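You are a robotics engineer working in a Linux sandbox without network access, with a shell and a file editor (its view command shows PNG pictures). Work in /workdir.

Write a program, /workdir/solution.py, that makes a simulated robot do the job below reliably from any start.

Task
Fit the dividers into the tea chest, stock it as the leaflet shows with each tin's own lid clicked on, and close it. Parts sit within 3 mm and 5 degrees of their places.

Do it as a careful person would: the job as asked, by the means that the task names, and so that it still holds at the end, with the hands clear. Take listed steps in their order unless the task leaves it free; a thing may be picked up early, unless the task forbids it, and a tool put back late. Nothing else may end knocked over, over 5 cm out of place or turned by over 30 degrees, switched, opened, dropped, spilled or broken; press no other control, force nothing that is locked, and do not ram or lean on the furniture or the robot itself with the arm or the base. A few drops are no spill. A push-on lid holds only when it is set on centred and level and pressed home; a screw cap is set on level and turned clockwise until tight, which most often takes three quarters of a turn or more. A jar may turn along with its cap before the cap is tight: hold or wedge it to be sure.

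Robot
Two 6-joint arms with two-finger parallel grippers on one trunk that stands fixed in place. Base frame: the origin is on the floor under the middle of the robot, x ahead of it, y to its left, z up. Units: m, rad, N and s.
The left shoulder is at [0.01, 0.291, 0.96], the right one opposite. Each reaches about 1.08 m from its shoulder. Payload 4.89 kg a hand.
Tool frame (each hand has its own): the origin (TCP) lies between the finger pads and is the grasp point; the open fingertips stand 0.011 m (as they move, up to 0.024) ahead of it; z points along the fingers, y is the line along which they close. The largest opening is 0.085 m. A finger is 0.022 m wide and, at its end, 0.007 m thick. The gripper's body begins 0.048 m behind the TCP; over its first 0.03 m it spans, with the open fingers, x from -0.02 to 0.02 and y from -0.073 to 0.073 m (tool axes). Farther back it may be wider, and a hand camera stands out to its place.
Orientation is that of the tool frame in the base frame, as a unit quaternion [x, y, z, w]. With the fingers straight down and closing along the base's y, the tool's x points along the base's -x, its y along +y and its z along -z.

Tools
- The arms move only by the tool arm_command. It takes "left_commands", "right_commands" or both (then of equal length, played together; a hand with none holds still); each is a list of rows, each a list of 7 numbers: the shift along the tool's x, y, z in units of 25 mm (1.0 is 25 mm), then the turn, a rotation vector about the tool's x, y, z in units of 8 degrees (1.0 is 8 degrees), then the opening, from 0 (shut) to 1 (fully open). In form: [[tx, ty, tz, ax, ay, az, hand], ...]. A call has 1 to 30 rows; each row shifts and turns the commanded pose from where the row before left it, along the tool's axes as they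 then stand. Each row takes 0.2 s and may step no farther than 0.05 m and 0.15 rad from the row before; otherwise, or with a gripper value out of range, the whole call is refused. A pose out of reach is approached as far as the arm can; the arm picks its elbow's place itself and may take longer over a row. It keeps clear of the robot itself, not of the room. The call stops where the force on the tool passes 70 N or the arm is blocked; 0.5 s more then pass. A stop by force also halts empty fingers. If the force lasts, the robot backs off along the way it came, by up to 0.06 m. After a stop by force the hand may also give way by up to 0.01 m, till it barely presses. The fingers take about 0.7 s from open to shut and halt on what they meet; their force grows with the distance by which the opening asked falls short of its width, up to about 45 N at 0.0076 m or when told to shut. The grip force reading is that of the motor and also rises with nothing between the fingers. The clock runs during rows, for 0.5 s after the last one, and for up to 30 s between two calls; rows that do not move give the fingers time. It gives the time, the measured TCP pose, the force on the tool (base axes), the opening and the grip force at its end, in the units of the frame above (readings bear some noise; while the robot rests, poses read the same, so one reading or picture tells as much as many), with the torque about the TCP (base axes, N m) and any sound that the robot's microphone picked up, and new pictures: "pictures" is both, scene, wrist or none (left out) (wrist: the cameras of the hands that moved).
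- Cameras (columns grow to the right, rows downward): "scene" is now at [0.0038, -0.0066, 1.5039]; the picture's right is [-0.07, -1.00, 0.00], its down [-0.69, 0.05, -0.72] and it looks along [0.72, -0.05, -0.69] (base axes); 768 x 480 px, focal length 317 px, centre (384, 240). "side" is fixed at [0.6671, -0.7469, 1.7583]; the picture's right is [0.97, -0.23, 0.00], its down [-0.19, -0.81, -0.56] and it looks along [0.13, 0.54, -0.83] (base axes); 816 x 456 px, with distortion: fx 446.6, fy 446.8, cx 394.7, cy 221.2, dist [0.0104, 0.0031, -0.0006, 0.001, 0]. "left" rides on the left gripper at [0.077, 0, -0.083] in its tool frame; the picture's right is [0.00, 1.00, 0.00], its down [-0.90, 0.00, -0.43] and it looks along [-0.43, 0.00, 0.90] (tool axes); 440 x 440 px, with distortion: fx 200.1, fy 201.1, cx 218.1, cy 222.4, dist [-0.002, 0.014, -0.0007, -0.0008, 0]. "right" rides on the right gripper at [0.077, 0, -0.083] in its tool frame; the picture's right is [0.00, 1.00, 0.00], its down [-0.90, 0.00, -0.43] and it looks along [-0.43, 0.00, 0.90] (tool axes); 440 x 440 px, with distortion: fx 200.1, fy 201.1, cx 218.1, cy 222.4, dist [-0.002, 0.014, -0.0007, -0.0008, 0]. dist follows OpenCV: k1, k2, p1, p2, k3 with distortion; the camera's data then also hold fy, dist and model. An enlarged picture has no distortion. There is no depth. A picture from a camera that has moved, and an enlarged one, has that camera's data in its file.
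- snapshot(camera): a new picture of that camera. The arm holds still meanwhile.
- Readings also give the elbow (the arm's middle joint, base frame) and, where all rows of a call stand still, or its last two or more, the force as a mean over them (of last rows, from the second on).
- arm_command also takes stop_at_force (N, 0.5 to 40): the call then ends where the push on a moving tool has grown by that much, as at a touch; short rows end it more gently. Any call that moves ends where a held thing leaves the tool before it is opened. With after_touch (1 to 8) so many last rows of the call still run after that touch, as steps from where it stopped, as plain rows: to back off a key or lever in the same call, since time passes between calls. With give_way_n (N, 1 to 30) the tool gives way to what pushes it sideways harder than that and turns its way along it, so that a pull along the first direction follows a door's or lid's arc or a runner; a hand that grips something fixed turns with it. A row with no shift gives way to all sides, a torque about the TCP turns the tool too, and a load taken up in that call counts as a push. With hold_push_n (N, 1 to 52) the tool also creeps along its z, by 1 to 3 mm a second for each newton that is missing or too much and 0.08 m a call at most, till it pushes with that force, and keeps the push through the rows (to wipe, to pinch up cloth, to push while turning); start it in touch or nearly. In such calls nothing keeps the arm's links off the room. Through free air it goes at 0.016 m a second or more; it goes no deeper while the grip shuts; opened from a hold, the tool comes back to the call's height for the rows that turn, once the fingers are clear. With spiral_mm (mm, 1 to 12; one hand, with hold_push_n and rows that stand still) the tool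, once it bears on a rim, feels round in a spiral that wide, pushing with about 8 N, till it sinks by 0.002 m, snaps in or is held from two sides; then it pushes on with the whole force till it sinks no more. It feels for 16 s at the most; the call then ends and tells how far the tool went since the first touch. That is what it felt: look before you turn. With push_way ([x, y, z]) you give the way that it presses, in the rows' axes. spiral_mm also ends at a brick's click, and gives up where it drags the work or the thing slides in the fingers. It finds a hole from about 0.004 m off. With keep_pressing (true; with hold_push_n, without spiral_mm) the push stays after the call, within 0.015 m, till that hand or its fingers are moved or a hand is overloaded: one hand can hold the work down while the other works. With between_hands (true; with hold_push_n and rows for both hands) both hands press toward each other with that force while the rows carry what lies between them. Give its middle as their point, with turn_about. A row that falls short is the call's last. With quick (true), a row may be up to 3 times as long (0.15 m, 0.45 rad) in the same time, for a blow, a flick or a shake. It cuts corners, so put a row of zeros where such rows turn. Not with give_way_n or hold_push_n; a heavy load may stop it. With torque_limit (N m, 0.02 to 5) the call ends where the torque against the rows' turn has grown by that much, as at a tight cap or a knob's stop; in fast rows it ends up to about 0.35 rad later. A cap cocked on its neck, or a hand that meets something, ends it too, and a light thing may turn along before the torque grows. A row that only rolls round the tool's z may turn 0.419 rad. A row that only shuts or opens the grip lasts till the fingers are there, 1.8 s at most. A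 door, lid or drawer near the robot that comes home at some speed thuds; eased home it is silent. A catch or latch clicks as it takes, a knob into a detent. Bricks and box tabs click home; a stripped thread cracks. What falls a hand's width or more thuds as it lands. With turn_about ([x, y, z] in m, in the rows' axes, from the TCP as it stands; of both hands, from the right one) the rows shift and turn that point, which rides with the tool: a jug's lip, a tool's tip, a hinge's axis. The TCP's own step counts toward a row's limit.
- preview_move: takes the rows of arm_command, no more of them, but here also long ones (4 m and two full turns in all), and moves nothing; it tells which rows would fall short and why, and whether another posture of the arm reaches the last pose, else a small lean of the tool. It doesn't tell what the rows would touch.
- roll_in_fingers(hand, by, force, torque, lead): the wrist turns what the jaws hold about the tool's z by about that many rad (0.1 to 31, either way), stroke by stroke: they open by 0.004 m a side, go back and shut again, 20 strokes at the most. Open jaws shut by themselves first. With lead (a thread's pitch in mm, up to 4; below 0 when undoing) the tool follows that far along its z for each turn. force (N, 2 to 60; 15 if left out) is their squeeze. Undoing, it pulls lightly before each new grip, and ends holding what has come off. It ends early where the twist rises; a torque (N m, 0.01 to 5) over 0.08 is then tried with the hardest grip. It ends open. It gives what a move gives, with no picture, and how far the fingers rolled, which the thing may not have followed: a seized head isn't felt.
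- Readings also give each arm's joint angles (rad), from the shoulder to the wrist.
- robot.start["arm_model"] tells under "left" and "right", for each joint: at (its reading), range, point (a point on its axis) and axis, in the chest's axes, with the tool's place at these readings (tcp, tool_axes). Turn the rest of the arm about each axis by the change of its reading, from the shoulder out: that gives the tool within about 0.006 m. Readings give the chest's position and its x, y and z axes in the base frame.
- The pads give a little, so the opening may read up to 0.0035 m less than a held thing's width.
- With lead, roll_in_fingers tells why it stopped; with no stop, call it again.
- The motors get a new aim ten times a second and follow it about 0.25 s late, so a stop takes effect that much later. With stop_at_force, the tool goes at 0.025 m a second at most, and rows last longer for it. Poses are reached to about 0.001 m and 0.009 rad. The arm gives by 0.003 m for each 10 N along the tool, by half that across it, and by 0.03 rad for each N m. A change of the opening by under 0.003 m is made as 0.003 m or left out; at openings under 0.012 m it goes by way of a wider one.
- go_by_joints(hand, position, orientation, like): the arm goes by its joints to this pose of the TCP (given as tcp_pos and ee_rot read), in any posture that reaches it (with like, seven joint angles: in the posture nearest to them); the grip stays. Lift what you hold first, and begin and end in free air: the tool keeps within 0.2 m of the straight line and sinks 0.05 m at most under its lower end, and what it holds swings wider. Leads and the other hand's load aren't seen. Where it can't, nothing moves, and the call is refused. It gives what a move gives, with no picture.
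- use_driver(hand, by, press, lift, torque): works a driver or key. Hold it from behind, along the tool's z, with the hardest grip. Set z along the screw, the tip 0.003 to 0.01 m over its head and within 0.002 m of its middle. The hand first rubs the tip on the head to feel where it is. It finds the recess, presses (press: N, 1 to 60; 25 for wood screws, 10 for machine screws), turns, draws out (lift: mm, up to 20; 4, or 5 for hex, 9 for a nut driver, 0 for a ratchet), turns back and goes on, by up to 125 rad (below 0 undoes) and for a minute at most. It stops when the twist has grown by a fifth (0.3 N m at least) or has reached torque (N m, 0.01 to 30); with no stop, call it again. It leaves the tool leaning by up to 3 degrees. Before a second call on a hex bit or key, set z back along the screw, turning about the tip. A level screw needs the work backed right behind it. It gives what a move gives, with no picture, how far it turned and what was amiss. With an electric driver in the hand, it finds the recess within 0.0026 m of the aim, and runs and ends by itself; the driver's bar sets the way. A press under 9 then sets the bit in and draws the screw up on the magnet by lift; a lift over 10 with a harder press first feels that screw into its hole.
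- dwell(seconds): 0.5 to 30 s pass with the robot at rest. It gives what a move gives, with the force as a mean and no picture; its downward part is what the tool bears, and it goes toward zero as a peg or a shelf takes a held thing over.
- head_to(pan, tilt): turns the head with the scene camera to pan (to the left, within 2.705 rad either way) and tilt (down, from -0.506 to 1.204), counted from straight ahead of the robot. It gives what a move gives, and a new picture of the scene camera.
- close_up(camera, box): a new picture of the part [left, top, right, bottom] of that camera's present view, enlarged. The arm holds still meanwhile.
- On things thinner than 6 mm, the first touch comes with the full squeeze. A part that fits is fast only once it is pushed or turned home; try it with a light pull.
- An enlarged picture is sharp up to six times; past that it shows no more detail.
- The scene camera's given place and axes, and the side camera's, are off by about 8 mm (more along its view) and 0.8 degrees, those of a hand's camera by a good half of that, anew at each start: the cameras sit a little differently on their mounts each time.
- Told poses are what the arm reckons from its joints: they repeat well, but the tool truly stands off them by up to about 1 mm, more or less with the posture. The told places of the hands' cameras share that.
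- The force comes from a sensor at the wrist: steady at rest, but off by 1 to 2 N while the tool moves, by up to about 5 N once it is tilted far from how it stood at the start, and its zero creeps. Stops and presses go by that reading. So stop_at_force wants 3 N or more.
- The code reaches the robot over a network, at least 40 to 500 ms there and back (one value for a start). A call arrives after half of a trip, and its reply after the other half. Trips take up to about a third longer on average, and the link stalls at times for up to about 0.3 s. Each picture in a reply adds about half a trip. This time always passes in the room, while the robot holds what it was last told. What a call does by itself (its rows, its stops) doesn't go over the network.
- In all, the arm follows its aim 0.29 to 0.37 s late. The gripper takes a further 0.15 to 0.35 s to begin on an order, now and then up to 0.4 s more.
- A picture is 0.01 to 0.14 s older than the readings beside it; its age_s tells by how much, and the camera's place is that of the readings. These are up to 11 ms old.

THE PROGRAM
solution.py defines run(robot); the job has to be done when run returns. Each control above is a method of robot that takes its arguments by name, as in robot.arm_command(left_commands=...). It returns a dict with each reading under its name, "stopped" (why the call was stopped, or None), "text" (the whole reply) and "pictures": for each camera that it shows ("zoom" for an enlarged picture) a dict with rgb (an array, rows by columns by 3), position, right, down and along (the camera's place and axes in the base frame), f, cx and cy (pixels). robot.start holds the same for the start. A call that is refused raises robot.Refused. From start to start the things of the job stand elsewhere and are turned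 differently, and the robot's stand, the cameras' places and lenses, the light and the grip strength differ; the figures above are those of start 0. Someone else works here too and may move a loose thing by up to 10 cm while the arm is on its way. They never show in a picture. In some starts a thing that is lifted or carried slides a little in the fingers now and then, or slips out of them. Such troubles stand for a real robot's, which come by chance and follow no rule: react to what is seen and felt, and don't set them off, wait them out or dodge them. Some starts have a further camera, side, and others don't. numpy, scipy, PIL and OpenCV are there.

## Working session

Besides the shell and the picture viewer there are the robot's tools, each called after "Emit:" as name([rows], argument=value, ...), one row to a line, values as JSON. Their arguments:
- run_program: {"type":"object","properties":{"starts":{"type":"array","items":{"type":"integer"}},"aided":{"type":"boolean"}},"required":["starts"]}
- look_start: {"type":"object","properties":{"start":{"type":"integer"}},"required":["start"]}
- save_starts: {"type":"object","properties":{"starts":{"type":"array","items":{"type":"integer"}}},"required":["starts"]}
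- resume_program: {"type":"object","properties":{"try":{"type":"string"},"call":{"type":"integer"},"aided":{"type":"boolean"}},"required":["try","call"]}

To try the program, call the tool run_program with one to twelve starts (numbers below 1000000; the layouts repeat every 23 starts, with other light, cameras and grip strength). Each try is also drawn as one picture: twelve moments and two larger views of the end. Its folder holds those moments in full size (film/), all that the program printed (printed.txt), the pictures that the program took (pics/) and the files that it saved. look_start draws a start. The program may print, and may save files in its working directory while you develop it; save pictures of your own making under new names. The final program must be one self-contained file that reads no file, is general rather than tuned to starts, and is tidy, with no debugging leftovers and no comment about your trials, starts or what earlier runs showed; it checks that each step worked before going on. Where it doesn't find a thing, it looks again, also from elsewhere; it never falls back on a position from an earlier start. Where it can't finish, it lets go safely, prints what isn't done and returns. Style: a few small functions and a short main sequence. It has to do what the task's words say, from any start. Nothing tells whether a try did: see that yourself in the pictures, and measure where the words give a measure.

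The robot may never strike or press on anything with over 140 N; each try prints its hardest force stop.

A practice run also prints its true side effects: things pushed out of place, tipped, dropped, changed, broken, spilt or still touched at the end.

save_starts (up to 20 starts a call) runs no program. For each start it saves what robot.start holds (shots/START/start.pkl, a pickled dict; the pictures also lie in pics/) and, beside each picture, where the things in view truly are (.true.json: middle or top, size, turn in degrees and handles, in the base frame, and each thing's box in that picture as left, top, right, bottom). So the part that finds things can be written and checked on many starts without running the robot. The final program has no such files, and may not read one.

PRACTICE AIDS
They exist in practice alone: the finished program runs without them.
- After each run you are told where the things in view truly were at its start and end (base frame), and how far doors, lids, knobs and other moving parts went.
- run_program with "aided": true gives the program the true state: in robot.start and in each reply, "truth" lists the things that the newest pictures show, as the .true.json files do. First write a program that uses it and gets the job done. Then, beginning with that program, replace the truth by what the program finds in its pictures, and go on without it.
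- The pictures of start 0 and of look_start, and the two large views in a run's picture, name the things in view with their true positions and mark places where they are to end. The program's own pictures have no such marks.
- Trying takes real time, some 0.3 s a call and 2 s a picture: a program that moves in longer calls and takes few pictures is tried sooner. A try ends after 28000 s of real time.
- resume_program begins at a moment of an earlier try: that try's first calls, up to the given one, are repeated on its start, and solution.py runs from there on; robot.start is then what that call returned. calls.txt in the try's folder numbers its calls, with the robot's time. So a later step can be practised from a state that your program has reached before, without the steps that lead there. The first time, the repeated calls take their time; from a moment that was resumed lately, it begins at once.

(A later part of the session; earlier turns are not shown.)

Emit:
run_program(starts=[124,125,149,127,128,129,130,154,132,133,134,135])

```text
start 124: the program ran to its end; ended at 1413 s after 608 calls; force stops 0; side effects: none; picture: runs/029_start124/film.png
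truly, at the start (base frame, m): tea chest middle [0.887, 0.08, 0.777], turned -91.0 degrees; long divider middle [0.784, 0.365, 0.768], turned -89.0 degrees; short divider middle [0.683, 0.363, 0.768], turned -89.0 degrees; short divider middle [0.716, 0.364, 0.768], turned -89.0 degrees; short divider middle [0.75, 0.364, 0.768], turned -89.0 degrees; red tea tin middle [0.842, -0.157, 0.768], turned 105.0 degrees; green tea tin middle [0.735, 0.074, 0.768], turned 132.0 degrees; blue tea tin middle [0.973, -0.398, 0.768], turned 56.0 degrees; yellow tea tin middle [0.767, -0.387, 0.768], turned -90.0 degrees; teal tea bag carton middle [0.676, -0.056, 0.77], turned 162.0 degrees; white tea bag carton middle [1.032, -0.128, 0.77], turned 156.0 degrees; purple tea bag carton middle [0.731, -0.245, 0.77], turned -88.0 degrees; orange tea bag carton middle [0.718, -0.473, 0.77], turned 132.0 degrees; tea chest lid middle [1.007, 0.424, 0.757], turned -176.0 degrees; red tin lid middle [0.937, -0.285, 0.745], turned 165.0 degrees; green tin lid middle [1.034, -0.236, 0.745], turned 45.0 degrees
truly, at the end (base frame, m): tea chest middle [0.887, 0.081, 0.777], turned -91.0 degrees; long divider middle [0.887, 0.08, 0.77], turned -91.0 degrees; short divider middle [0.886, 0.022, 0.77], turned -1.0 degrees; short divider middle [0.887, 0.081, 0.77], turned -2.0 degrees; short divider middle [0.888, 0.138, 0.77], turned -1.0 degrees; red tea tin middle [0.916, 0.109, 0.776], turned 121.0 degrees; green tea tin middle [0.913, -0.006, 0.776], turned 91.0 degrees; blue tea tin middle [0.916, 0.168, 0.776], turned 98.0 degrees; yellow tea tin middle [0.916, 0.051, 0.776], turned -60.0 degrees; teal tea bag carton middle [0.858, 0.052, 0.778], turned 179.0 degrees; white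 tea bag carton middle [0.858, 0.168, 0.778], turned 179.0 degrees; purple tea bag carton middle [0.857, -0.006, 0.778], turned -91.0 degrees; orange tea bag carton middle [0.858, 0.11, 0.778], turned 89.0 degrees; tea chest lid middle [0.887, 0.08, 0.826], turned 89.0 degrees; red tin lid middle [0.916, 0.109, 0.802], turned -165.0 degrees; green tin lid middle [0.913, -0.006, 0.802], turned 59.0 degrees

start 125: the program ran to its end; ended at 1397 s after 560 calls; force stops 0; side effects: none; picture: runs/029_start125/film.png
truly, at the start (base frame, m): tea chest middle [0.851, 0.101, 0.777], turned -104.0 degrees; long divider middle [0.725, 0.413, 0.768], turned -99.0 degrees; short divider middle [0.624, 0.429, 0.768], turned -99.0 degrees; short divider middle [0.658, 0.423, 0.768], turned -99.0 degrees; short divider middle [0.691, 0.418, 0.768], turned -99.0 degrees; red tea tin middle [1.081, -0.267, 0.768], turned -118.0 degrees; green tea tin middle [0.619, -0.29, 0.768], turned -90.0 degrees; blue tea tin middle [0.664, -0.188, 0.768], turned 110.0 degrees; yellow tea tin middle [0.68, -0.369, 0.768], turned -95.0 degrees; teal tea bag carton middle [0.797, -0.121, 0.77], turned -68.0 degrees; white tea bag carton middle [0.666, 0.121, 0.77], turned -33.0 degrees; purple tea bag carton middle [0.782, -0.414, 0.77], turned -69.0 degrees; orange tea bag carton middle [0.86, -0.348, 0.77], turned 16.0 degrees; tea chest lid middle [1.02, 0.383, 0.757], turned -4.0 degrees; red tin lid middle [0.988, -0.333, 0.745], turned -120.0 degrees; green tin lid middle [0.709, -0.006, 0.745], turned -14.0 degrees
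truly, at the end (base frame, m): tea chest middle [0.856, 0.1, 0.777], turned -104.0 degrees; long divider middle [0.855, 0.1, 0.77], turned -104.0 degrees; short divider middle [0.841, 0.044, 0.77], turned 165.0 degrees; short divider middle [0.855, 0.101, 0.77], turned 165.0 degrees; short divider middle [0.869, 0.156, 0.77], turned 166.0 degrees; red tea tin middle [0.89, 0.121, 0.776], turned -123.0 degrees; green tea tin middle [0.863, 0.01, 0.776], turned -154.0 degrees; blue tea tin middle [0.905, 0.177, 0.776], turned 137.0 degrees; yellow tea tin middle [0.876, 0.065, 0.776], turned -99.0 degrees; teal tea bag carton middle [0.819, 0.08, 0.778], turned -106.0 degrees; white tea bag carton middle [0.849, 0.191, 0.778], turned -16.0 degrees; purple tea bag carton middle [0.805, 0.023, 0.778], turned -104.0 degrees; orange tea bag carton middle [0.835, 0.136, 0.778], turned -15.0 degrees; tea chest lid middle [0.855, 0.1, 0.826], turned 75.0 degrees; red tin lid middle [0.89, 0.121, 0.802], turned -75.0 degrees; green tin lid middle [0.863, 0.01, 0.802], turned -74.0 degrees

start 149: the program ran to its end; ended at 1375 s after 627 calls; force stops 0; side effects: none; picture: runs/029_start149/film.png
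truly, at the start (base frame, m): tea chest middle [0.744, 0.072, 0.777], turned -152.0 degrees; long divider middle [0.732, 0.32, 0.768], turned -76.0 degrees; short divider middle [0.633, 0.296, 0.768], turned -76.0 degrees; short divider middle [0.666, 0.304, 0.768], turned -76.0 degrees; short divider middle [0.699, 0.312, 0.768], turned -76.0 degrees; red tea tin middle [0.856, -0.134, 0.768], turned 100.0 degrees; green tea tin middle [0.954, -0.423, 0.768], turned 1.0 degrees; blue tea tin middle [0.74, -0.141, 0.768], turned -91.0 degrees; yellow tea tin middle [0.794, -0.333, 0.768], turned -12.0 degrees; teal tea bag carton middle [0.643, -0.121, 0.77], turned 60.0 degrees; white tea bag carton middle [0.7, -0.277, 0.77], turned -21.0 degrees; purple tea bag carton middle [0.673, -0.36, 0.77], turned -37.0 degrees; orange tea bag carton middle [0.669, -0.453, 0.77], turned 20.0 degrees; tea chest lid middle [0.851, 0.395, 0.757], turned -89.0 degrees; red tin lid middle [0.823, -0.248, 0.745], turned 105.0 degrees; green tin lid middle [0.936, 0.064, 0.745], turned 80.0 degrees
truly, at the end (base frame, m): tea chest middle [0.746, 0.068, 0.777], turned -152.0 degrees; long divider middle [0.747, 0.069, 0.77], turned -152.0 degrees; short divider middle [0.797, 0.096, 0.77], turned -61.0 degrees; short divider middle [0.695, 0.041, 0.77], turned -62.0 degrees; short divider middle [0.747, 0.068, 0.77], turned -62.0 degrees; red tea tin middle [0.787, 0.056, 0.776], turned 73.0 degrees; green tea tin middle [0.685, 0.002, 0.776], turned -28.0 degrees; blue tea tin middle [0.836, 0.083, 0.776], turned -96.0 degrees; yellow tea tin middle [0.736, 0.029, 0.776], turned 131.0 degrees; teal tea bag carton middle [0.708, 0.08, 0.778], turned 28.0 degrees; white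 tea bag carton middle [0.809, 0.134, 0.778], turned 27.0 degrees; purple tea bag carton middle [0.656, 0.052, 0.778], turned -61.0 degrees; orange tea bag carton middle [0.759, 0.107, 0.778], turned -62.0 degrees; tea chest lid middle [0.745, 0.068, 0.826], turned -152.0 degrees; red tin lid middle [0.787, 0.056, 0.802], turned 71.0 degrees; green tin lid middle [0.685, 0.002, 0.802], turned 164.0 degrees

start 127: the program ran to its end; ended at 1222 s after 509 calls; force stops 0; side effects: none; picture: runs/029_start127/film.png
truly, at the start (base frame, m): tea chest middle [0.743, 0.104, 0.777], turned -179.0 degrees; long divider middle [0.758, 0.35, 0.768], turned -97.0 degrees; short divider middle [0.657, 0.363, 0.768], turned -97.0 degrees; short divider middle [0.69, 0.359, 0.768], turned -97.0 degrees; short divider middle [0.724, 0.354, 0.768], turned -97.0 degrees; red tea tin middle [0.7, 0.244, 0.768], turned -89.0 degrees; green tea tin middle [0.63, -0.376, 0.768], turned 109.0 degrees; blue tea tin middle [0.75, -0.027, 0.768], turned 58.0 degrees; yellow tea tin middle [0.892, -0.346, 0.768], turned -81.0 degrees; teal tea bag carton middle [0.671, -0.155, 0.77], turned -144.0 degrees; white tea bag carton middle [0.633, -0.29, 0.77], turned -172.0 degrees; purple tea bag carton middle [0.728, -0.349, 0.77], turned -73.0 degrees; orange tea bag carton middle [0.855, -0.414, 0.77], turned -93.0 degrees; tea chest lid middle [0.878, 0.412, 0.757], turned -92.0 degrees; red tin lid middle [0.872, -0.075, 0.745], turned -134.0 degrees; green tin lid middle [0.967, -0.263, 0.745], turned -93.0 degrees
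truly, at the end (base frame, m): tea chest middle [0.744, 0.107, 0.777], turned -179.0 degrees; long divider middle [0.744, 0.107, 0.77], turned -179.0 degrees; short divider middle [0.686, 0.106, 0.77], turned -89.0 degrees; short divider middle [0.744, 0.107, 0.77], turned -89.0 degrees; short divider middle [0.802, 0.107, 0.77], turned -89.0 degrees; red tea tin middle [0.774, 0.08, 0.776], turned -147.0 degrees; green tea tin middle [0.658, 0.077, 0.776], turned 157.0 degrees; blue tea tin middle [0.831, 0.079, 0.776], turned 13.0 degrees; yellow tea tin middle [0.716, 0.077, 0.776], turned -23.0 degrees; teal tea bag carton middle [0.714, 0.134, 0.778], turned -88.0 degrees; white tea bag carton middle [0.832, 0.138, 0.778], turned -179.0 degrees; purple tea bag carton middle [0.657, 0.134, 0.778], turned -89.0 degrees; orange tea bag carton middle [0.772, 0.136, 0.778], turned -179.0 degrees; tea chest lid middle [0.744, 0.107, 0.826], turned -179.0 degrees; red tin lid middle [0.774, 0.08, 0.802], turned -12.0 degrees; green tin lid middle [0.658, 0.077, 0.802], turned -62.0 degrees

start 128: the program ran to its end; ended at 1238 s after 523 calls; force stops 0; side effects: none; picture: runs/029_start128/film.png
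truly, at the start (base frame, m): tea chest middle [0.801, 0.043, 0.777], turned -93.0 degrees; long divider middle [0.758, 0.38, 0.768], turned -94.0 degrees; short divider middle [0.656, 0.387, 0.768], turned -94.0 degrees; short divider middle [0.69, 0.384, 0.768], turned -94.0 degrees; short divider middle [0.724, 0.382, 0.768], turned -94.0 degrees; red tea tin middle [0.976, -0.168, 0.768], turned 57.0 degrees; green tea tin middle [0.733, -0.137, 0.768], turned -129.0 degrees; blue tea tin middle [0.635, -0.137, 0.768], turned -20.0 degrees; yellow tea tin middle [0.872, -0.234, 0.768], turned 61.0 degrees; teal tea bag carton middle [0.659, 0.159, 0.77], turned -62.0 degrees; white tea bag carton middle [0.663, -0.048, 0.77], turned 162.0 degrees; purple tea bag carton middle [0.962, -0.273, 0.77], turned -59.0 degrees; orange tea bag carton middle [0.655, -0.304, 0.77], turned -82.0 degrees; tea chest lid middle [0.894, 0.331, 0.757], turned -90.0 degrees; red tin lid middle [0.989, -0.457, 0.745], turned -33.0 degrees; green tin lid middle [0.873, -0.151, 0.745], turned -128.0 degrees
truly, at the end (base frame, m): tea chest middle [0.804, 0.044, 0.777], turned -93.0 degrees; long divider middle [0.804, 0.044, 0.77], turned -93.0 degrees; short divider middle [0.807, 0.102, 0.77], turned 177.0 degrees; short divider middle [0.804, 0.044, 0.77], turned 177.0 degrees; short divider middle [0.8, -0.014, 0.77], turned 177.0 degrees; red tea tin middle [0.833, 0.071, 0.776], turned 68.0 degrees; green tea tin middle [0.828, -0.043, 0.776], turned -178.0 degrees; blue tea tin middle [0.839, 0.128, 0.776], turned 24.0 degrees; yellow tea tin middle [0.831, 0.013, 0.776], turned 82.0 degrees; teal tea bag carton middle [0.773, 0.016, 0.778], turned -93.0 degrees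; white tea bag carton middle [0.778, 0.132, 0.778], turned 178.0 degrees; purple tea bag carton middle [0.77, -0.041, 0.778], turned -93.0 degrees; orange tea bag carton middle [0.776, 0.074, 0.778], turned -93.0 degrees; tea chest lid middle [0.804, 0.043, 0.826], turned -93.0 degrees; red tin lid middle [0.833, 0.071, 0.802], turned -10.0 degrees; green tin lid middle [0.828, -0.043, 0.803], turned -150.0 degrees

start 129: the program ran to its end; ended at 1308 s after 564 calls; force stops 0; side effects: none; picture: runs/029_start129/film.png
truly, at the start (base frame, m): tea chest middle [0.858, 0.15, 0.777], turned -86.0 degrees; long divider middle [0.79, 0.409, 0.768], turned -125.0 degrees; short divider middle [0.706, 0.467, 0.768], turned -125.0 degrees; short divider middle [0.734, 0.448, 0.768], turned -125.0 degrees; short divider middle [0.762, 0.428, 0.768], turned -125.0 degrees; red tea tin middle [0.898, -0.23, 0.768], turned 170.0 degrees; green tea tin middle [1.027, 0.14, 0.768], turned -108.0 degrees; blue tea tin middle [0.966, -0.331, 0.768], turned 81.0 degrees; yellow tea tin middle [0.665, -0.372, 0.768], turned -171.0 degrees; teal tea bag carton middle [0.686, -0.039, 0.77], turned 142.0 degrees; white tea bag carton middle [0.728, 0.072, 0.77], turned 79.0 degrees; purple tea bag carton middle [0.709, -0.22, 0.77], turned 7.0 degrees; orange tea bag carton middle [0.953, -0.132, 0.77], turned 56.0 degrees; tea chest lid middle [0.965, 0.501, 0.757], turned -88.0 degrees; red tin lid middle [0.785, -0.301, 0.745], turned -99.0 degrees; green tin lid middle [1.043, -0.041, 0.745], turned 123.0 degrees
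truly, at the end (base frame, m): tea chest middle [0.855, 0.15, 0.777], turned -85.0 degrees; long divider middle [0.855, 0.15, 0.77], turned -85.0 degrees; short divider middle [0.86, 0.093, 0.77], turned -175.0 degrees; short divider middle [0.855, 0.15, 0.77], turned -174.0 degrees; short divider middle [0.851, 0.208, 0.77], turned -175.0 degrees; red tea tin middle [0.882, 0.181, 0.776], turned -147.0 degrees; green tea tin middle [0.891, 0.068, 0.776], turned -140.0 degrees; blue tea tin middle [0.877, 0.237, 0.776], turned 130.0 degrees; yellow tea tin middle [0.886, 0.121, 0.776], turned -155.0 degrees; teal tea bag carton middle [0.83, 0.118, 0.778], turned -174.0 degrees; white tea bag carton middle [0.819, 0.234, 0.778], turned 96.0 degrees; purple tea bag carton middle [0.834, 0.061, 0.778], turned 5.0 degrees; orange tea bag carton middle [0.824, 0.178, 0.778], turned 95.0 degrees; tea chest lid middle [0.856, 0.151, 0.826], turned -85.0 degrees; red tin lid middle [0.882, 0.181, 0.802], turned -53.0 degrees; green tin lid middle [0.891, 0.068, 0.802], turned 144.0 degrees

start 130: the program ran to its end; ended at 1352 s after 566 calls; force stops 0; side effects: none; picture: runs/029_start130/film.png
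truly, at the start (base frame, m): tea chest middle [0.831, 0.102, 0.777], turned 39.0 degrees; long divider middle [0.743, 0.383, 0.768], turned -91.0 degrees; short divider middle [0.641, 0.386, 0.768], turned -91.0 degrees; short divider middle [0.675, 0.385, 0.768], turned -91.0 degrees; short divider middle [0.709, 0.384, 0.768], turned -91.0 degrees; red tea tin middle [1.019, -0.25, 0.768], turned 44.0 degrees; green tea tin middle [0.643, 0.016, 0.768], turned 64.0 degrees; blue tea tin middle [0.959, -0.163, 0.768], turned -78.0 degrees; yellow tea tin middle [0.851, -0.366, 0.768], turned -54.0 degrees; teal tea bag carton middle [0.931, -0.246, 0.77], turned -166.0 degrees; white tea bag carton middle [0.636, -0.253, 0.77], turned -146.0 degrees; purple tea bag carton middle [0.642, -0.367, 0.77], turned -18.0 degrees; orange tea bag carton middle [0.719, -0.387, 0.77], turned 109.0 degrees; tea chest lid middle [0.911, 0.482, 0.757], turned 172.0 degrees; red tin lid middle [0.848, -0.162, 0.745], turned -142.0 degrees; green tin lid middle [0.828, -0.279, 0.745], turned 151.0 degrees
truly, at the end (base frame, m): tea chest middle [0.829, 0.107, 0.777], turned 39.0 degrees; long divider middle [0.829, 0.106, 0.77], turned -141.0 degrees; short divider middle [0.829, 0.106, 0.77], turned -51.0 degrees; short divider middle [0.874, 0.143, 0.77], turned -51.0 degrees; short divider middle [0.784, 0.07, 0.77], turned -51.0 degrees; red tea tin middle [0.789, 0.11, 0.776], turned 19.0 degrees; green tea tin middle [0.878, 0.184, 0.776], turned 148.0 degrees; blue tea tin middle [0.744, 0.074, 0.776], turned 51.0 degrees; yellow tea tin middle [0.834, 0.146, 0.776], turned -82.0 degrees; teal tea bag carton middle [0.87, 0.102, 0.778], turned -141.0 degrees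; white tea bag carton middle [0.78, 0.029, 0.778], turned -139.0 degrees; purple tea bag carton middle [0.915, 0.138, 0.778], turned -50.0 degrees; orange tea bag carton middle [0.824, 0.067, 0.778], turned 39.0 degrees; tea chest lid middle [0.829, 0.106, 0.826], turned -141.0 degrees; red tin lid middle [0.789, 0.11, 0.802], turned -156.0 degrees; green tin lid middle [0.878, 0.184, 0.802], turned 98.0 degrees

start 154: the program ran to its end; ended at 1059 s after 371 calls; force stops 0; side effects: none; picture: runs/029_start154/film.png
truly, at the start (base frame, m): tea chest middle [0.874, 0.218, 0.777], turned -98.0 degrees; long divider middle [0.822, 0.534, 0.768], turned -103.0 degrees; short divider middle [0.723, 0.557, 0.768], turned -103.0 degrees; short divider middle [0.756, 0.549, 0.768], turned -103.0 degrees; short divider middle [0.789, 0.542, 0.768], turned -103.0 degrees; red tea tin middle [0.882, 0.039, 0.768], turned -2.0 degrees; green tea tin middle [0.756, -0.282, 0.768], turned -118.0 degrees; blue tea tin middle [0.896, -0.181, 0.768], turned 146.0 degrees; yellow tea tin middle [0.839, -0.099, 0.768], turned 23.0 degrees; teal tea bag carton middle [0.709, 0.292, 0.77], turned 10.0 degrees; white tea bag carton middle [0.729, 0.179, 0.77], turned 3.0 degrees; purple tea bag carton middle [1.013, 0.003, 0.77], turned -170.0 degrees; orange tea bag carton middle [0.793, -0.009, 0.77], turned 137.0 degrees; tea chest lid middle [0.964, 0.517, 0.757], turned -97.0 degrees; red tin lid middle [0.693, 0.057, 0.745], turned 23.0 degrees; green tin lid middle [1.011, 0.261, 0.745], turned -159.0 degrees
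truly, at the end (base frame, m): tea chest middle [0.871, 0.219, 0.777], turned -98.0 degrees; long divider middle [0.871, 0.219, 0.77], turned -98.0 degrees; short divider middle [0.864, 0.162, 0.77], turned 172.0 degrees; short divider middle [0.872, 0.22, 0.77], turned 172.0 degrees; short divider middle [0.88, 0.277, 0.77], turned 172.0 degrees; red tea tin middle [0.903, 0.244, 0.776], turned 27.0 degrees; green tea tin middle [0.887, 0.131, 0.776], turned -155.0 degrees; blue tea tin middle [0.911, 0.3, 0.776], turned -137.0 degrees; yellow tea tin middle [0.888, 0.068, 0.768], turned -4.0 degrees; teal tea bag carton middle [0.709, 0.292, 0.77], turned 10.0 degrees; white tea bag carton middle [0.729, 0.179, 0.77], turned 3.0 degrees; purple tea bag carton middle [1.013, 0.003, 0.77], turned -170.0 degrees; orange tea bag carton middle [0.793, -0.009, 0.77], turned 137.0 degrees; tea chest lid middle [0.964, 0.517, 0.757], turned -97.0 degrees; red tin lid middle [0.693, 0.057, 0.745], turned 23.0 degrees; green tin lid middle [1.011, 0.261, 0.745], turned -159.0 degrees
Stopped: the yellow tea tin could not be fitted. Not in place: tea chest lid, white tea bag carton, orange tea bag carton, teal tea bag carton, purple tea bag carton, yellow tea tin, red tin lid, yellow tin lid, green tin lid, blue tin lid.

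start 132: the program ran to its end; ended at 1088 s after 521 calls; force stops 0; side effects: none; picture: runs/029_start132/film.png
truly, at the start (base frame, m): tea chest middle [0.818, 0.164, 0.777], turned -93.0 degrees; long divider middle [0.756, 0.452, 0.768], turned -75.0 degrees; short divider middle [0.658, 0.425, 0.768], turned -75.0 degrees; short divider middle [0.691, 0.434, 0.768], turned -75.0 degrees; short divider middle [0.723, 0.443, 0.768], turned -75.0 degrees; red tea tin middle [0.801, -0.269, 0.768], turned 17.0 degrees; green tea tin middle [0.891, -0.19, 0.768], turned -132.0 degrees; blue tea tin middle [0.742, -0.192, 0.768], turned -112.0 degrees; yellow tea tin middle [0.883, -0.071, 0.768], turned -120.0 degrees; teal tea bag carton middle [0.685, -0.022, 0.77], turned 77.0 degrees; white tea bag carton middle [0.686, 0.165, 0.77], turned -16.0 degrees; purple tea bag carton middle [0.649, -0.189, 0.77], turned -94.0 degrees; orange tea bag carton middle [0.691, -0.101, 0.77], turned 71.0 degrees; tea chest lid middle [0.956, 0.452, 0.757], turned -83.0 degrees; red tin lid middle [0.707, -0.375, 0.745], turned -141.0 degrees; green tin lid middle [0.949, 0.148, 0.745], turned 125.0 degrees
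truly, at the end (base frame, m): tea chest middle [0.82, 0.164, 0.777], turned -94.0 degrees; long divider middle [0.821, 0.164, 0.77], turned -94.0 degrees; short divider middle [0.824, 0.222, 0.77], turned -3.0 degrees; short divider middle [0.82, 0.164, 0.77], turned -4.0 degrees; short divider middle [0.817, 0.107, 0.77], turned -4.0 degrees; red tea tin middle [0.851, 0.189, 0.776], turned 37.0 degrees; green tea tin middle [0.843, 0.077, 0.776], turned -151.0 degrees; blue tea tin middle [0.855, 0.248, 0.776], turned -62.0 degrees; yellow tea tin middle [0.848, 0.134, 0.776], turned -120.0 degrees; teal tea bag carton middle [0.789, 0.137, 0.778], turned 87.0 degrees; white tea bag carton middle [0.798, 0.253, 0.778], turned -4.0 degrees; purple tea bag carton middle [0.784, 0.079, 0.778], turned -94.0 degrees; orange tea bag carton middle [0.794, 0.196, 0.778], turned 86.0 degrees; tea chest lid middle [0.82, 0.164, 0.826], turned -94.0 degrees; red tin lid middle [0.851, 0.189, 0.802], turned -121.0 degrees; green tin lid middle [0.843, 0.077, 0.802], turned 86.0 degrees

start 133: the program ran to its end; ended at 1273 s after 558 calls; force stops 0; side effects: none; picture: runs/029_start133/film.png
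truly, at the start (base frame, m): tea chest middle [0.837, 0.1, 0.777], turned -85.0 degrees; long divider middle [0.729, 0.414, 0.768], turned -86.0 degrees; short divider middle [0.627, 0.407, 0.768], turned -86.0 degrees; short divider middle [0.661, 0.41, 0.768], turned -86.0 degrees; short divider middle [0.695, 0.412, 0.768], turned -86.0 degrees; red tea tin middle [0.645, -0.025, 0.768], turned 152.0 degrees; green tea tin middle [0.868, -0.102, 0.768], turned 24.0 degrees; blue tea tin middle [0.631, -0.179, 0.768], turned -71.0 degrees; yellow tea tin middle [0.944, -0.429, 0.768], turned -180.0 degrees; teal tea bag carton middle [0.968, 0.108, 0.77], turned 91.0 degrees; white tea bag carton middle [0.793, -0.353, 0.77], turned 41.0 degrees; purple tea bag carton middle [0.649, 0.157, 0.77], turned -86.0 degrees; orange tea bag carton middle [0.702, -0.358, 0.77], turned -154.0 degrees; tea chest lid middle [1.01, 0.477, 0.757], turned -117.0 degrees; red tin lid middle [1.049, -0.222, 0.745], turned 174.0 degrees; green tin lid middle [0.765, -0.095, 0.745], turned 123.0 degrees
truly, at the end (base frame, m): tea chest middle [0.837, 0.1, 0.777], turned -86.0 degrees; long divider middle [0.837, 0.1, 0.77], turned -86.0 degrees; short divider middle [0.833, 0.157, 0.77], turned 4.0 degrees; short divider middle [0.842, 0.042, 0.77], turned 4.0 degrees; short divider middle [0.838, 0.1, 0.77], turned 4.0 degrees; red tea tin middle [0.865, 0.131, 0.776], turned 130.0 degrees; green tea tin middle [0.874, 0.016, 0.776], turned -3.0 degrees; blue tea tin middle [0.86, 0.188, 0.776], turned -29.0 degrees; yellow tea tin middle [0.867, 0.073, 0.776], turned -172.0 degrees; teal tea bag carton middle [0.81, 0.069, 0.778], turned 94.0 degrees; white tea bag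 carton middle [0.8, 0.184, 0.778], turned 3.0 degrees; purple tea bag carton middle [0.814, 0.012, 0.778], turned -86.0 degrees; orange tea bag carton middle [0.805, 0.127, 0.778], turned -176.0 degrees; tea chest lid middle [0.836, 0.1, 0.826], turned -86.0 degrees; red tin lid middle [0.865, 0.131, 0.802], turned -176.0 degrees; green tin lid middle [0.874, 0.016, 0.802], turned 68.0 degrees

start 134: the program ran to its end; ended at 2386 s after 856 calls; force stops 0; side effects: none; picture: runs/029_start134/film.png
truly, at the start (base frame, m): tea chest middle [0.846, 0.07, 0.777], turned 18.0 degrees; long divider middle [0.739, 0.366, 0.768], turned -101.0 degrees; short divider middle [0.639, 0.385, 0.768], turned -101.0 degrees; short divider middle [0.672, 0.378, 0.768], turned -101.0 degrees; short divider middle [0.706, 0.372, 0.768], turned -101.0 degrees; red tea tin middle [0.647, 0.209, 0.768], turned 164.0 degrees; green tea tin middle [0.785, -0.312, 0.768], turned -157.0 degrees; blue tea tin middle [0.639, -0.273, 0.768], turned 79.0 degrees; yellow tea tin middle [0.852, -0.101, 0.768], turned -161.0 degrees; teal tea bag carton middle [0.642, -0.014, 0.77], turned 6.0 degrees; white tea bag carton middle [0.77, -0.111, 0.77], turned 54.0 degrees; purple tea bag carton middle [0.852, -0.225, 0.77], turned -147.0 degrees; orange tea bag carton middle [0.742, -0.425, 0.77], turned -76.0 degrees; tea chest lid middle [1.023, 0.465, 0.757], turned -40.0 degrees; red tin lid middle [1.095, -0.188, 0.745], turned -70.0 degrees; green tin lid middle [0.681, -0.134, 0.745], turned -1.0 degrees
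truly, at the end (base frame, m): tea chest middle [0.847, 0.072, 0.777], turned 18.0 degrees; long divider middle [0.847, 0.072, 0.77], turned -162.0 degrees; short divider middle [0.903, 0.089, 0.77], turned -72.0 degrees; short divider middle [0.847, 0.071, 0.77], turned -72.0 degrees; short divider middle [0.792, 0.054, 0.77], turned -72.0 degrees; red tea tin middle [0.811, 0.09, 0.776], turned 115.0 degrees; green tea tin middle [0.921, 0.126, 0.776], turned -105.0 degrees; blue tea tin middle [0.756, 0.071, 0.776], turned 51.0 degrees; yellow tea tin middle [0.866, 0.107, 0.776], turned 167.0 degrees; teal tea bag carton middle [0.883, 0.055, 0.778], turned -72.0 degrees; white tea bag carton middle [0.773, 0.018, 0.778], turned 20.0 degrees; purple tea bag carton middle [0.937, 0.071, 0.778], turned -163.0 degrees; orange tea bag carton middle [0.828, 0.035, 0.778], turned -162.0 degrees; tea chest lid middle [0.847, 0.072, 0.826], turned 18.0 degrees; red tin lid middle [0.811, 0.09, 0.802], turned 5.0 degrees; green tin lid middle [0.921, 0.126, 0.802], turned 67.0 degrees

start 135: the program ran to its end; ended at 1869 s after 772 calls; force stops 0; side effects: none; picture: runs/029_start135/film.png
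truly, at the start (base frame, m): tea chest middle [0.808, 0.147, 0.777], turned -91.0 degrees; long divider middle [0.767, 0.444, 0.768], turned -100.0 degrees; short divider middle [0.667, 0.461, 0.768], turned -100.0 degrees; short divider middle [0.7, 0.455, 0.768], turned -100.0 degrees; short divider middle [0.734, 0.449, 0.768], turned -100.0 degrees; red tea tin middle [0.978, 0.112, 0.768], turned 13.0 degrees; green tea tin middle [0.897, -0.293, 0.768], turned 76.0 degrees; blue tea tin middle [1.047, -0.238, 0.768], turned -104.0 degrees; yellow tea tin middle [0.96, -0.128, 0.768], turned -104.0 degrees; teal tea bag carton middle [0.679, -0.11, 0.77], turned 152.0 degrees; white tea bag carton middle [0.644, 0.264, 0.77], turned 180.0 degrees; purple tea bag carton middle [0.679, -0.253, 0.77], turned -169.0 degrees; orange tea bag carton middle [0.766, -0.214, 0.77], turned 66.0 degrees; tea chest lid middle [0.905, 0.49, 0.757], turned -103.0 degrees; red tin lid middle [0.882, -0.138, 0.745], turned -100.0 degrees; green tin lid middle [0.904, -0.046, 0.745], turned 31.0 degrees
truly, at the end (base frame, m): tea chest middle [0.815, 0.15, 0.777], turned -91.0 degrees; long divider middle [0.815, 0.15, 0.77], turned -91.0 degrees; short divider middle [0.814, 0.092, 0.77], turned 179.0 degrees; short divider middle [0.814, 0.15, 0.77], turned 179.0 degrees; short divider middle [0.816, 0.208, 0.77], turned 180.0 degrees; red tea tin middle [0.845, 0.178, 0.776], turned 4.0 degrees; green tea tin middle [0.842, 0.063, 0.776], turned 33.0 degrees; blue tea tin middle [0.846, 0.235, 0.776], turned -56.0 degrees; yellow tea tin middle [0.844, 0.121, 0.776], turned -86.0 degrees; teal tea bag carton middle [0.785, 0.121, 0.778], turned -179.0 degrees;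 white tea bag carton middle [0.787, 0.237, 0.778], turned 179.0 degrees; purple tea bag carton middle [0.785, 0.065, 0.778], turned 179.0 degrees; orange tea bag carton middle [0.785, 0.18, 0.778], turned 89.0 degrees; tea chest lid middle [0.816, 0.151, 0.826], turned -91.0 degrees; red tin lid middle [0.845, 0.178, 0.802], turned -75.0 degrees; green tin lid middle [0.842, 0.063, 0.802], turned 35.0 degrees
```

```bash
cd /workdir && ls && wc -l src/* && dev/ev 029_start154 | head -150
```

```text
__pycache__
build.sh
dev
final_candidate_1.py
old
pics
runs
shots
solution.py
src
src_before_tidy
start0
  101 src/p1_geometry.py
  231 src/p2_things.py
  387 src/p3_vision.py
  269 src/p4_arm.py
  316 src/p5_bench.py
  188 src/p6_plan.py
  373 src/p7_job.py
 1865 total
47 seek -> [1010.6 261.7 5.4 y69.5 t0.0]
238 hover TROUBLE the yellow tea tin slipped out
238 find_again yellow tea tin
248 seek -> [892.0 128.7 35.1 y-39.4 t11.2]
248 take TROUBLE no way to take the yellow tea tin
248 make_room yellow tea tin
248 make_room TROUBLE the yellow tea tin is out of reach
248 find_again yellow tea tin
258 seek -> [898.7 116.7 27.5 y-15.4 t15.1]
258 take TROUBLE no way to take the yellow tea tin
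258 make_room yellow tea tin
258 make_room TROUBLE the yellow tea tin is out of reach
258 find_again yellow tea tin
268 seek -> [897.9 117.2 32.6 y147.4 t16.3]
268 take TROUBLE no way to take the yellow tea tin
268 make_room yellow tea tin
268 make_room TROUBLE the yellow tea tin is out of reach
268 find_again yellow tea tin
278 seek -> [888.3 131.4 35.5 y64.1 t3.4]
278 take TROUBLE no way to take the yellow tea tin
278 make_room yellow tea tin
278 make_room TROUBLE the yellow tea tin is out of reach
278 find_again yellow tea tin
288 seek -> [887.1 131.2 36.3 y-98.1 t0.8]
288 take TROUBLE no way to take the yellow tea tin
288 make_room yellow tea tin
288 make_room TROUBLE the yellow tea tin is out of reach
288 find_again yellow tea tin
298 seek -> [895.0 116.3 30.2 y-116.5 t9.7]
298 take TROUBLE no way to take the yellow tea tin
298 make_room yellow tea tin
298 make_room TROUBLE the yellow tea tin is out of reach
298 find_again yellow tea tin
308 seek -> [896.9 115.9 30.6 y173.7 t13.1]
308 take TROUBLE no way to take the yellow tea tin
308 make_room yellow tea tin
308 make_room TROUBLE the yellow tea tin is out of reach
308 find_again yellow tea tin
318 seek -> [895.2 114.6 30.4 y81.5 t11.4]
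318 take TROUBLE no way to take the yellow tea tin
318 make_room yellow tea tin
318 make_room TROUBLE the yellow tea tin is out of reach
318 find_again yellow tea tin
328 seek -> [896.5 118.8 35.7 y-23.4 t14.5]
328 take TROUBLE no way to take the yellow tea tin
328 make_room yellow tea tin
328 make_room TROUBLE the yellow tea tin is out of reach
328 find_again yellow tea tin
358 seek -> [895.4 105.5 39.2 y113.5 t16.2]
358 take TROUBLE no way to take the yellow tea tin
358 make_room yellow tea tin
358 make_room TROUBLE the yellow tea tin is out of reach
358 find_again yellow tea tin
368 seek -> [890.6 127.8 36.9 y1.5 t12.6]
368 take TROUBLE no way to take the yellow tea tin
368 make_room yellow tea tin
368 make_room TROUBLE the yellow tea tin is out of reach
371 END
```

```bash
cd /workdir && cat src/p1_geometry.py src/p2_things.py
```

```text
"""Fits the dividers into the tea chest, stocks it as the leaflet shows and closes it.

Lengths are in mm, with z counted from the table top. Poses are 4 x 4 matrices.
"""
from dataclasses import dataclass, field
from functools import lru_cache
from itertools import chain

import cv2
import numpy as np
from scipy.ndimage import grey_dilation
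from scipy.optimize import least_squares, linear_sum_assignment
from scipy.spatial.transform import Rotation

TABLE_TOP = np.array([0.0, 0.0, 740.0])
X, Y, Z = np.eye(3)
DEG = np.pi / 180
RANDOM = np.random.default_rng(0)


class Trouble(Exception):
    """A step did not go as planned."""


class NoRoom(Trouble):
    """The hand cannot get there."""


# ---------------------------------------------------------------- geometry

def pose(at=(0, 0, 0), turn=(0, 0, 0)):
    """One pose or many, from places and rotation vectors."""
    at, turn = np.broadcast_arrays(np.asarray(at, float), np.asarray(turn, float))
    T = np.zeros(at.shape[:-1] + (4, 4))
    T[..., :3, :3] = Rotation.from_rotvec(turn.reshape(-1, 3).copy()).as_matrix().reshape(at.shape + (3,))
    T[..., :3, 3], T[..., 3, 3] = at, 1
    return T


def spin(axis, degrees):
    return pose(turn=np.multiply.outer(np.asarray(degrees) * DEG, axis))


def raised(T, height):
    return pose(np.multiply.outer(height, Z)) @ T


def nudged(T, twist):
    """Poses shifted, and turned about their own origins, in the table's axes."""
    moved = pose(turn=twist[..., 3:]) @ T
    moved[..., :3, 3] = T[..., :3, 3] + twist[..., :3]
    return moved


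def carried(T, points):
    """The points as they lie at each of the poses."""
    return points @ np.swapaxes(T[..., :3, :3], -1, -2) + T[..., None, :3, 3]


def turn_between(A, B):
    """The rotation vector from pose A to pose B, in A's axes."""
    return Rotation.from_matrix(np.swapaxes(A[..., :3, :3], -1, -2) @ B[..., :3, :3]).as_rotvec()


def gap(A, B):
    """The distance between two poses, and the angle in degrees."""
    return length((A - B)[..., :3, 3]), np.arccos(np.clip(((A * B)[..., :3, :3].sum((-1, -2)) - 1) / 2, -1, 1)) / DEG


def slope(v):
    """The angle of a direction from straight up, in degrees."""
    return np.arccos(np.clip(v[..., 2], -1, 1)) / DEG


def unit(v):
    return v / np.maximum(np.linalg.norm(v, axis=-1, keepdims=True), 1e-9)


def length(v):
    return np.linalg.norm(v, axis=-1)


def grid(*axes):
    return np.stack(np.meshgrid(*axes, indexing='ij'), -1).reshape(-1, len(axes))


def spread(low, high, step):
    """Even steps from low to high, both included."""
    return np.linspace(low, high, int(np.ceil(abs(high - low) / step)) + 1)


def shell(xs, ys, zs, step):
    """Points on the faces of a box."""
    points = grid(*(spread(*span, step) for span in (xs, ys, zs)))
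    return points[((points == points.min(0)) | (points == points.max(0))).any(1)]


inv = np.linalg.inv
DOWN = spin(Y, 180)


# ---------------------------------------------------------------- the things

class Part:
    """A box, or a cylinder about z, with points on its edges and faces. bevel cuts off a box's corners at -y."""

    def __init__(self, size, at=(0, 0, 0), cylinder=False, turn=(0, 0, 0), bevel=0):
        self.half, self.round, self.pose = np.array(size) / 2, cylinder, pose(at, turn)
        angles = np.arange(0, 360, 10) if cylinder else np.arange(45, 360, 90)
        rim = spin(Z, angles)[:, :3, 0] * self.half * (1 if cylinder else np.sqrt(2))
        if bevel:
            rim = rim[[0, 1, 2, 2, 3, 3]] + bevel * np.array([0 * X, 0 * X, Y, X, -X, Y])
        sides = np.roll(rim, -1, 0) - rim
        up = self.half[2] * Z
        corners = np.concatenate([rim + up, rim - up])
        normals = np.concatenate([unit(np.cross(sides, Z)), [Z, -Z]])
        lines = [(a + h, d) for a, d in zip(rim, sides) for h in (up, -up)]
        lines += [] if cylinder else [(a - up, 2 * up) for a in rim]
        step = np.clip(max(size) / 40, 2.5, 6)
        edges = [(a + t * d, unit(d)) for a, d in lines
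                 for t in middles(length(d), step if cylinder else min(step, length(d) / 6))]
        self.corners, self.normals = carried(self.pose, corners), normals @ self.pose[:3, :3].T
        self.offsets = (self.corners @ self.normals.T).max(0)
        self.edges = carried(self.pose, np.array([e[0] for e in edges]))
        self.tangents = np.array([e[1] for e in edges]) @ self.pose[:3, :3].T

    def faces(self, step):
        """Points spread over the faces, and their normals scaled by the area they stand for."""
        points, areas = [], []
        for axis in ((2,) if self.round else (0, 1, 2)):
            spans = [middles(2 * h, step) * 2 * h - h if i != axis else [-h, h] for i, h in enumerate(self.half)]
            face = grid(*spans)
            area = np.sign(face) * np.eye(3)[axis] * 8 * self.half.prod() / self.half[axis] / len(face)
            inside = length(face[:, :2]) < (self.half[0] if self.round else np.inf)
            points, areas = points + [face[inside]], areas + [area[inside]]
        if self.round:
            girth, height = 2 * np.pi * self.half[0], 2 * self.half[2]
            angle, z = grid(360 * middles(girth, step), height * (middles(height, step) - 0.5)).T
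            out = spin(Z, angle)[:, :3, 0]
            points, areas = points + [out * self.half[0] + np.outer(z, Z)], areas + [out * girth * height / len(z)]
        return carried(self.pose, np.concatenate(points)), np.concatenate(areas) @ self.pose[:3, :3].T

    def contours(self, eye):
        """Edge points and their tangents, with a cylinder's flanks as they show from the eye."""
        if not self.round:
            return self.edges, self.tangents
        x, y, _ = carried(inv(self.pose), eye[None])[0]
        flank = np.arccos(min(1, self.half[0] / np.hypot(x, y)))
        angle, z = grid(np.arctan2(y, x) + np.array([-flank, flank]), middles(2 * self.half[2], 3) * 2 - 1).T
        points = carried(self.pose, np.column_stack([np.cos(angle), np.sin(angle), z]) * self.half)
        return np.concatenate([self.edges, points]), np.concatenate([self.tangents, 0 * points + self.pose[:3, 2]])

    def holds(self, points, grow):
        return (points @ self.normals.T < self.offsets + grow).all(-1)

    def hides(self, eye, points, grow):
        """Which points lie in or behind this part as seen from the eye."""
        room, rate = self.offsets + grow - self.normals @ eye, (points - eye) @ self.normals.T
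        crossing = room / np.where(abs(rate) < 1e-9, 1e-9, rate)
        return np.where(rate < 0, crossing, 0).max(1) < np.minimum(np.where(rate >= 0, crossing, 1).min(1), 1)


@dataclass
class Lines:
    """Points on edges that belong to no part, and the way they run."""
    points: np.ndarray
    way: np.ndarray

    def contours(self, eye):
        return self.points, 0 * self.points + self.way


def middles(span, step):
    """The middles of the equal pieces of a span, as shares of it."""
    count = int(np.ceil(span / step - 1e-6))
    return (np.arange(count) + 0.5) / count


def ring(radius, z):
    return spin(Z, np.arange(0, 360, 15))[:, :3, 0] * radius + z * Z


@dataclass(eq=False)
class Jaws:
    """Two faces for the fingers to close on, across y once they are turned by one of the turns.

    xs and zs are the ranges that the pads can touch, places the xs to try and leans the fingers' angles from z.
    The grip is asked to close by squeeze.
    """
    width: float
    xs: tuple
    zs: tuple
    places: tuple
    turns: np.ndarray = field(default_factory=pose)
    leans: range = range(0, 360, 10)
    squeeze: float = 9


class Shape:
    """A kind of thing.

    parts are solid, hull is what has its colour and outline what shows edges. paint names the points of the hull
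    that have another colour, and shows the parts that could be mistaken for a thing of another colour. twins are
    the turns that change nothing, rests the ways it can lie and flips the turns that only its marks tell apart:
    points on a mark, points beside it and the way they face. It may be let go as high as drop over its place.
    """

    def __init__(self, parts, step=15, hull=None, outline=None, paint=None, shows=None, twins=(0, 180),
                 rests=(0,), flips=(), marks=None, jaws=(), drop=1):
        self.parts, self.outline, self.shows = parts, outline or parts, shows or {}
        self.flips, self.marks, self.jaws, self.drop = flips, marks, jaws, drop
        self.corners = np.concatenate([part.corners for part in parts])
        self.top = parts[0].corners[parts[0].corners[:, 2] > parts[0].corners[:, 2].max() - 0.1]
        self.twins, self.rests = spin(Z, twins), self.standing(spin(X, rests))
        self.radius = length(self.corners).max()
        self.skin, self.areas = map(np.concatenate, zip(*(part.faces(step) for part in hull or parts)))
        self.paint = paint(self.skin) if paint else np.full(len(self.skin), '')

    def standing(self, T):
        """The poses raised or lowered till the shape touches the table."""
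        return raised(T, -carried(T, self.corners)[..., 2].min(-1))

    def lying(self, T):
        """The nearest pose in which the shape lies flat on the table."""
        axis = T[:3, abs(T[2, :3]).argmax()]
        up = axis * np.sign(axis[2])
        return self.standing(nudged(T, np.r_[0, 0, 0, unit(np.cross(up, Z)) * slope(up) * DEG]))


def chest_shape():
    """The open chest, with its label on the -y side."""
    walls = [Part((250, 11, 74), s * 61.5 * Y) for s in (1, -1)] + [Part((11, 112, 74), s * 119.5 * X) for s in (1, -1)]
    label, on_label = Part((84, 4, 28), (0, -67, 2)), grid([-34, -28, 28, 34], [-67.5], [-6, -3, 7, 10])
    return Shape([Part((250, 134, 8), -33 * Z)] + walls, 15, [BOX], [BOX, Part((228, 112, 66), 4 * Z)],
                 lambda p: np.where((abs(p[:, :2]) < (114, 56)).all(1), 'stock', ''),
                 {'yellow': [label], 'tan': [label]}, flips=[spin(Z, 180)],
                 marks=(on_label, on_label + np.outer(np.sign(on_label[:, 0]), 20 * X), -Y))


def cover_shape():
    """The chest's lid: a frame with two windows, a knob on top and two cleats below."""
    slab, knob = Part((250, 134, 10), -8 * Z), Part((24, 24, 12), 11 * Z, cylinder=True)
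    frame = [Part((250, 19, 10), (0, y, -8)) for y in (-57.5, 57.5)]
    frame += [Part((20, 96, 10), (x, 0, -8)) for x in (-115, 0, 115)]
    cleats = [Part((8, 110, 4), (x, 0, -15)) for x in (-109, 109)]
    windows = [Part((93, 96.4, 0.01), (x, 0, -3)) for x in (-59.5, 59.5)]
    return Shape([slab, knob] + cleats, 12, frame + [knob], [slab, knob] + windows,
                 lambda p: np.where(p[:, 2] > 0, 'yellow', ''), {'white': [slab], 'yellow': [knob]},
                 jaws=[Jaws(24, (0, 0), (5, 17), [0], spin(Z, range(0, 180, 15)))])


def leaflet_shape():
    """The leaflet on its slanted stand."""
    def board(y, height):
        return Part((420, height, 1), (SLANT @ pose(y * Y))[:3, 3], turn=60 * DEG * X)

    def paint(points):
        on_sheet = carried(inv(SLANT), points)[:, None, :2]
        dark = (abs(on_sheet - [(-133, 68), (0, -100), (133, -103)]) < [(36, 20), (42, 24), (58, 32)]).all(2).any(1)
        return np.where(dark, 'wood', '')

    parts = [board(y, 30) for y in range(-135, 136, 30)] + [Part((420, 180, 6), (0, 15, 3))]
    sheet = [board(0, 300)]
    return Shape(parts, 18, sheet, sheet, paint, dict.fromkeys(('white', 'wood', 'tan'), parts), twins=[0])


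def divider_shape(span, slots, slot_z, by_top, by_edges):
    """A slotted plate, held across its faces from the top, or across its long edges where it lies flat."""
    on_slot = grid(slots, [-2], slot_z + np.array([-4, 0, 4]))
    plate = Part((span, 44, 4), turn=90 * DEG * X, bevel=3)
    mouths = Lines(grid(np.add.outer(slots, (-4.3, 4.3)).ravel(), spread(-1.2, 1.2, 0.5), [22 * np.sign(slot_z)]), Y)
    ends = Lines(grid((-span / 2, span / 2), spread(-1.5, 1.5, 0.25), [22]), Y)
    return Shape([plate], 8, outline=[plate, mouths, ends], rests=(0, 90), flips=[spin(X, 180)],
                 marks=(on_slot, on_slot + 9 * X, -Y),
                 jaws=[Jaws(4, (-55, 55), (-22, 22), by_top),
                       Jaws(44, (0, span / 2 - 3), (-2, 2), by_edges, spin(X, [90, -90]), range(-30, 1, 10))])


def rack_shape(members):
    """The rack with the dividers that stand in it."""
    plates = [Part(2 * part.half, at, turn=90 * DEG * X, bevel=3) for part, at in members]
    return Shape([RACK_BASE] + plates, 10, plates or None, plates or None, twins=[0])


def room_shape(near, right, far):
    """What stands around a table with these edges: the cabinet at its right and the wall behind it."""
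    parts = [Part((600, 200, 200), (far - 240, right - 190, 100)), Part((60, 1700, 600), (far + 40, 50, 300))]
    beside = Part((700, 300, 1), (far - 150, right - 160, 0))
    return Shape(parts, 200, shows={'wood': [Part((30, 1700, 40), (near - 20, 50, -20))], 'white': [parts[1], beside]})


BOX, RACK_BASE, SLANT = Part((250, 134, 74)), Part((90, 142, 20), 10 * Z), pose(136 * Z) @ spin(X, 60)
CHEST, COVER, LEAFLET = chest_shape(), cover_shape(), leaflet_shape()
LONG = divider_shape(234, [-58, 0, 58], 13, [-29, 0, 29], [40, 75, 100])
SHORT = divider_shape(118, [0], -13, [-29, 29], [29, 44])
TIN_BODY = Part((46, 46, 55.8), cylinder=True)
TIN = Shape([TIN_BODY], 6, outline=[TIN_BODY, Part((44, 44, 0.01), 27.9 * Z, cylinder=True)],
            paint=lambda p: np.where(p[:, 2] > 27.8, 'tea', ''),
            twins=range(0, 360, 15), rests=(0, 90, 180), jaws=[Jaws(46, (0, 0), (-28, 28), (-7, -3.5, 0, 3.5, 7))], drop=18)
LID = Shape([Part((50.4, 50.4, 10.7), cylinder=True)], 5, twins=range(0, 360, 15), rests=(0, 65), flips=[spin(X, 180)],
            marks=(ring(20, -5.3), ring(8, -5.3), -Z),
            jaws=[Jaws(51.5, (-2.5, 2.5), (-5.5, 4.5), range(-9, 10, 3), leans=range(0, 360, 5))], drop=20)
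CARTON = Shape([Part((48.7, 48.7, 59.6))], 7, twins=range(0, 360, 90), rests=(0, 90), flips=[spin(X, 180)],
               marks=(ring(12.5, 29.8), ring(17, 29.8), Z),
               jaws=[Jaws(49, (-24, 24), (-30, 30), range(-12, 13, 4), squeeze=2.7)], drop=32)
RACK_SLOTS, CELLS = [(0, y, 28) for y in (51, 17, -17, -51)], (-87, -29, 29, 87)
TIN_COLOURS, CARTON_COLOURS = ('red', 'yellow', 'green', 'blue'), ('white', 'orange', 'teal', 'purple')


@dataclass(eq=False)
class Thing:
    """pose is None till it has been seen; host is what it sits in; seat is its place in the chest's frame.

    misses are the tool poses in which the hand has failed to take it.
    """
    name: str
    shape: Shape
    colour: str = ''
    pose: np.ndarray = None
    host: 'Thing' = None
    seat: np.ndarray = None
    misses: list = field(default_factory=list)

    @property
    def at(self):
        return self.pose[:3, 3]

    @property
    def corners(self):
        return carried(self.pose, self.shape.corners)
```

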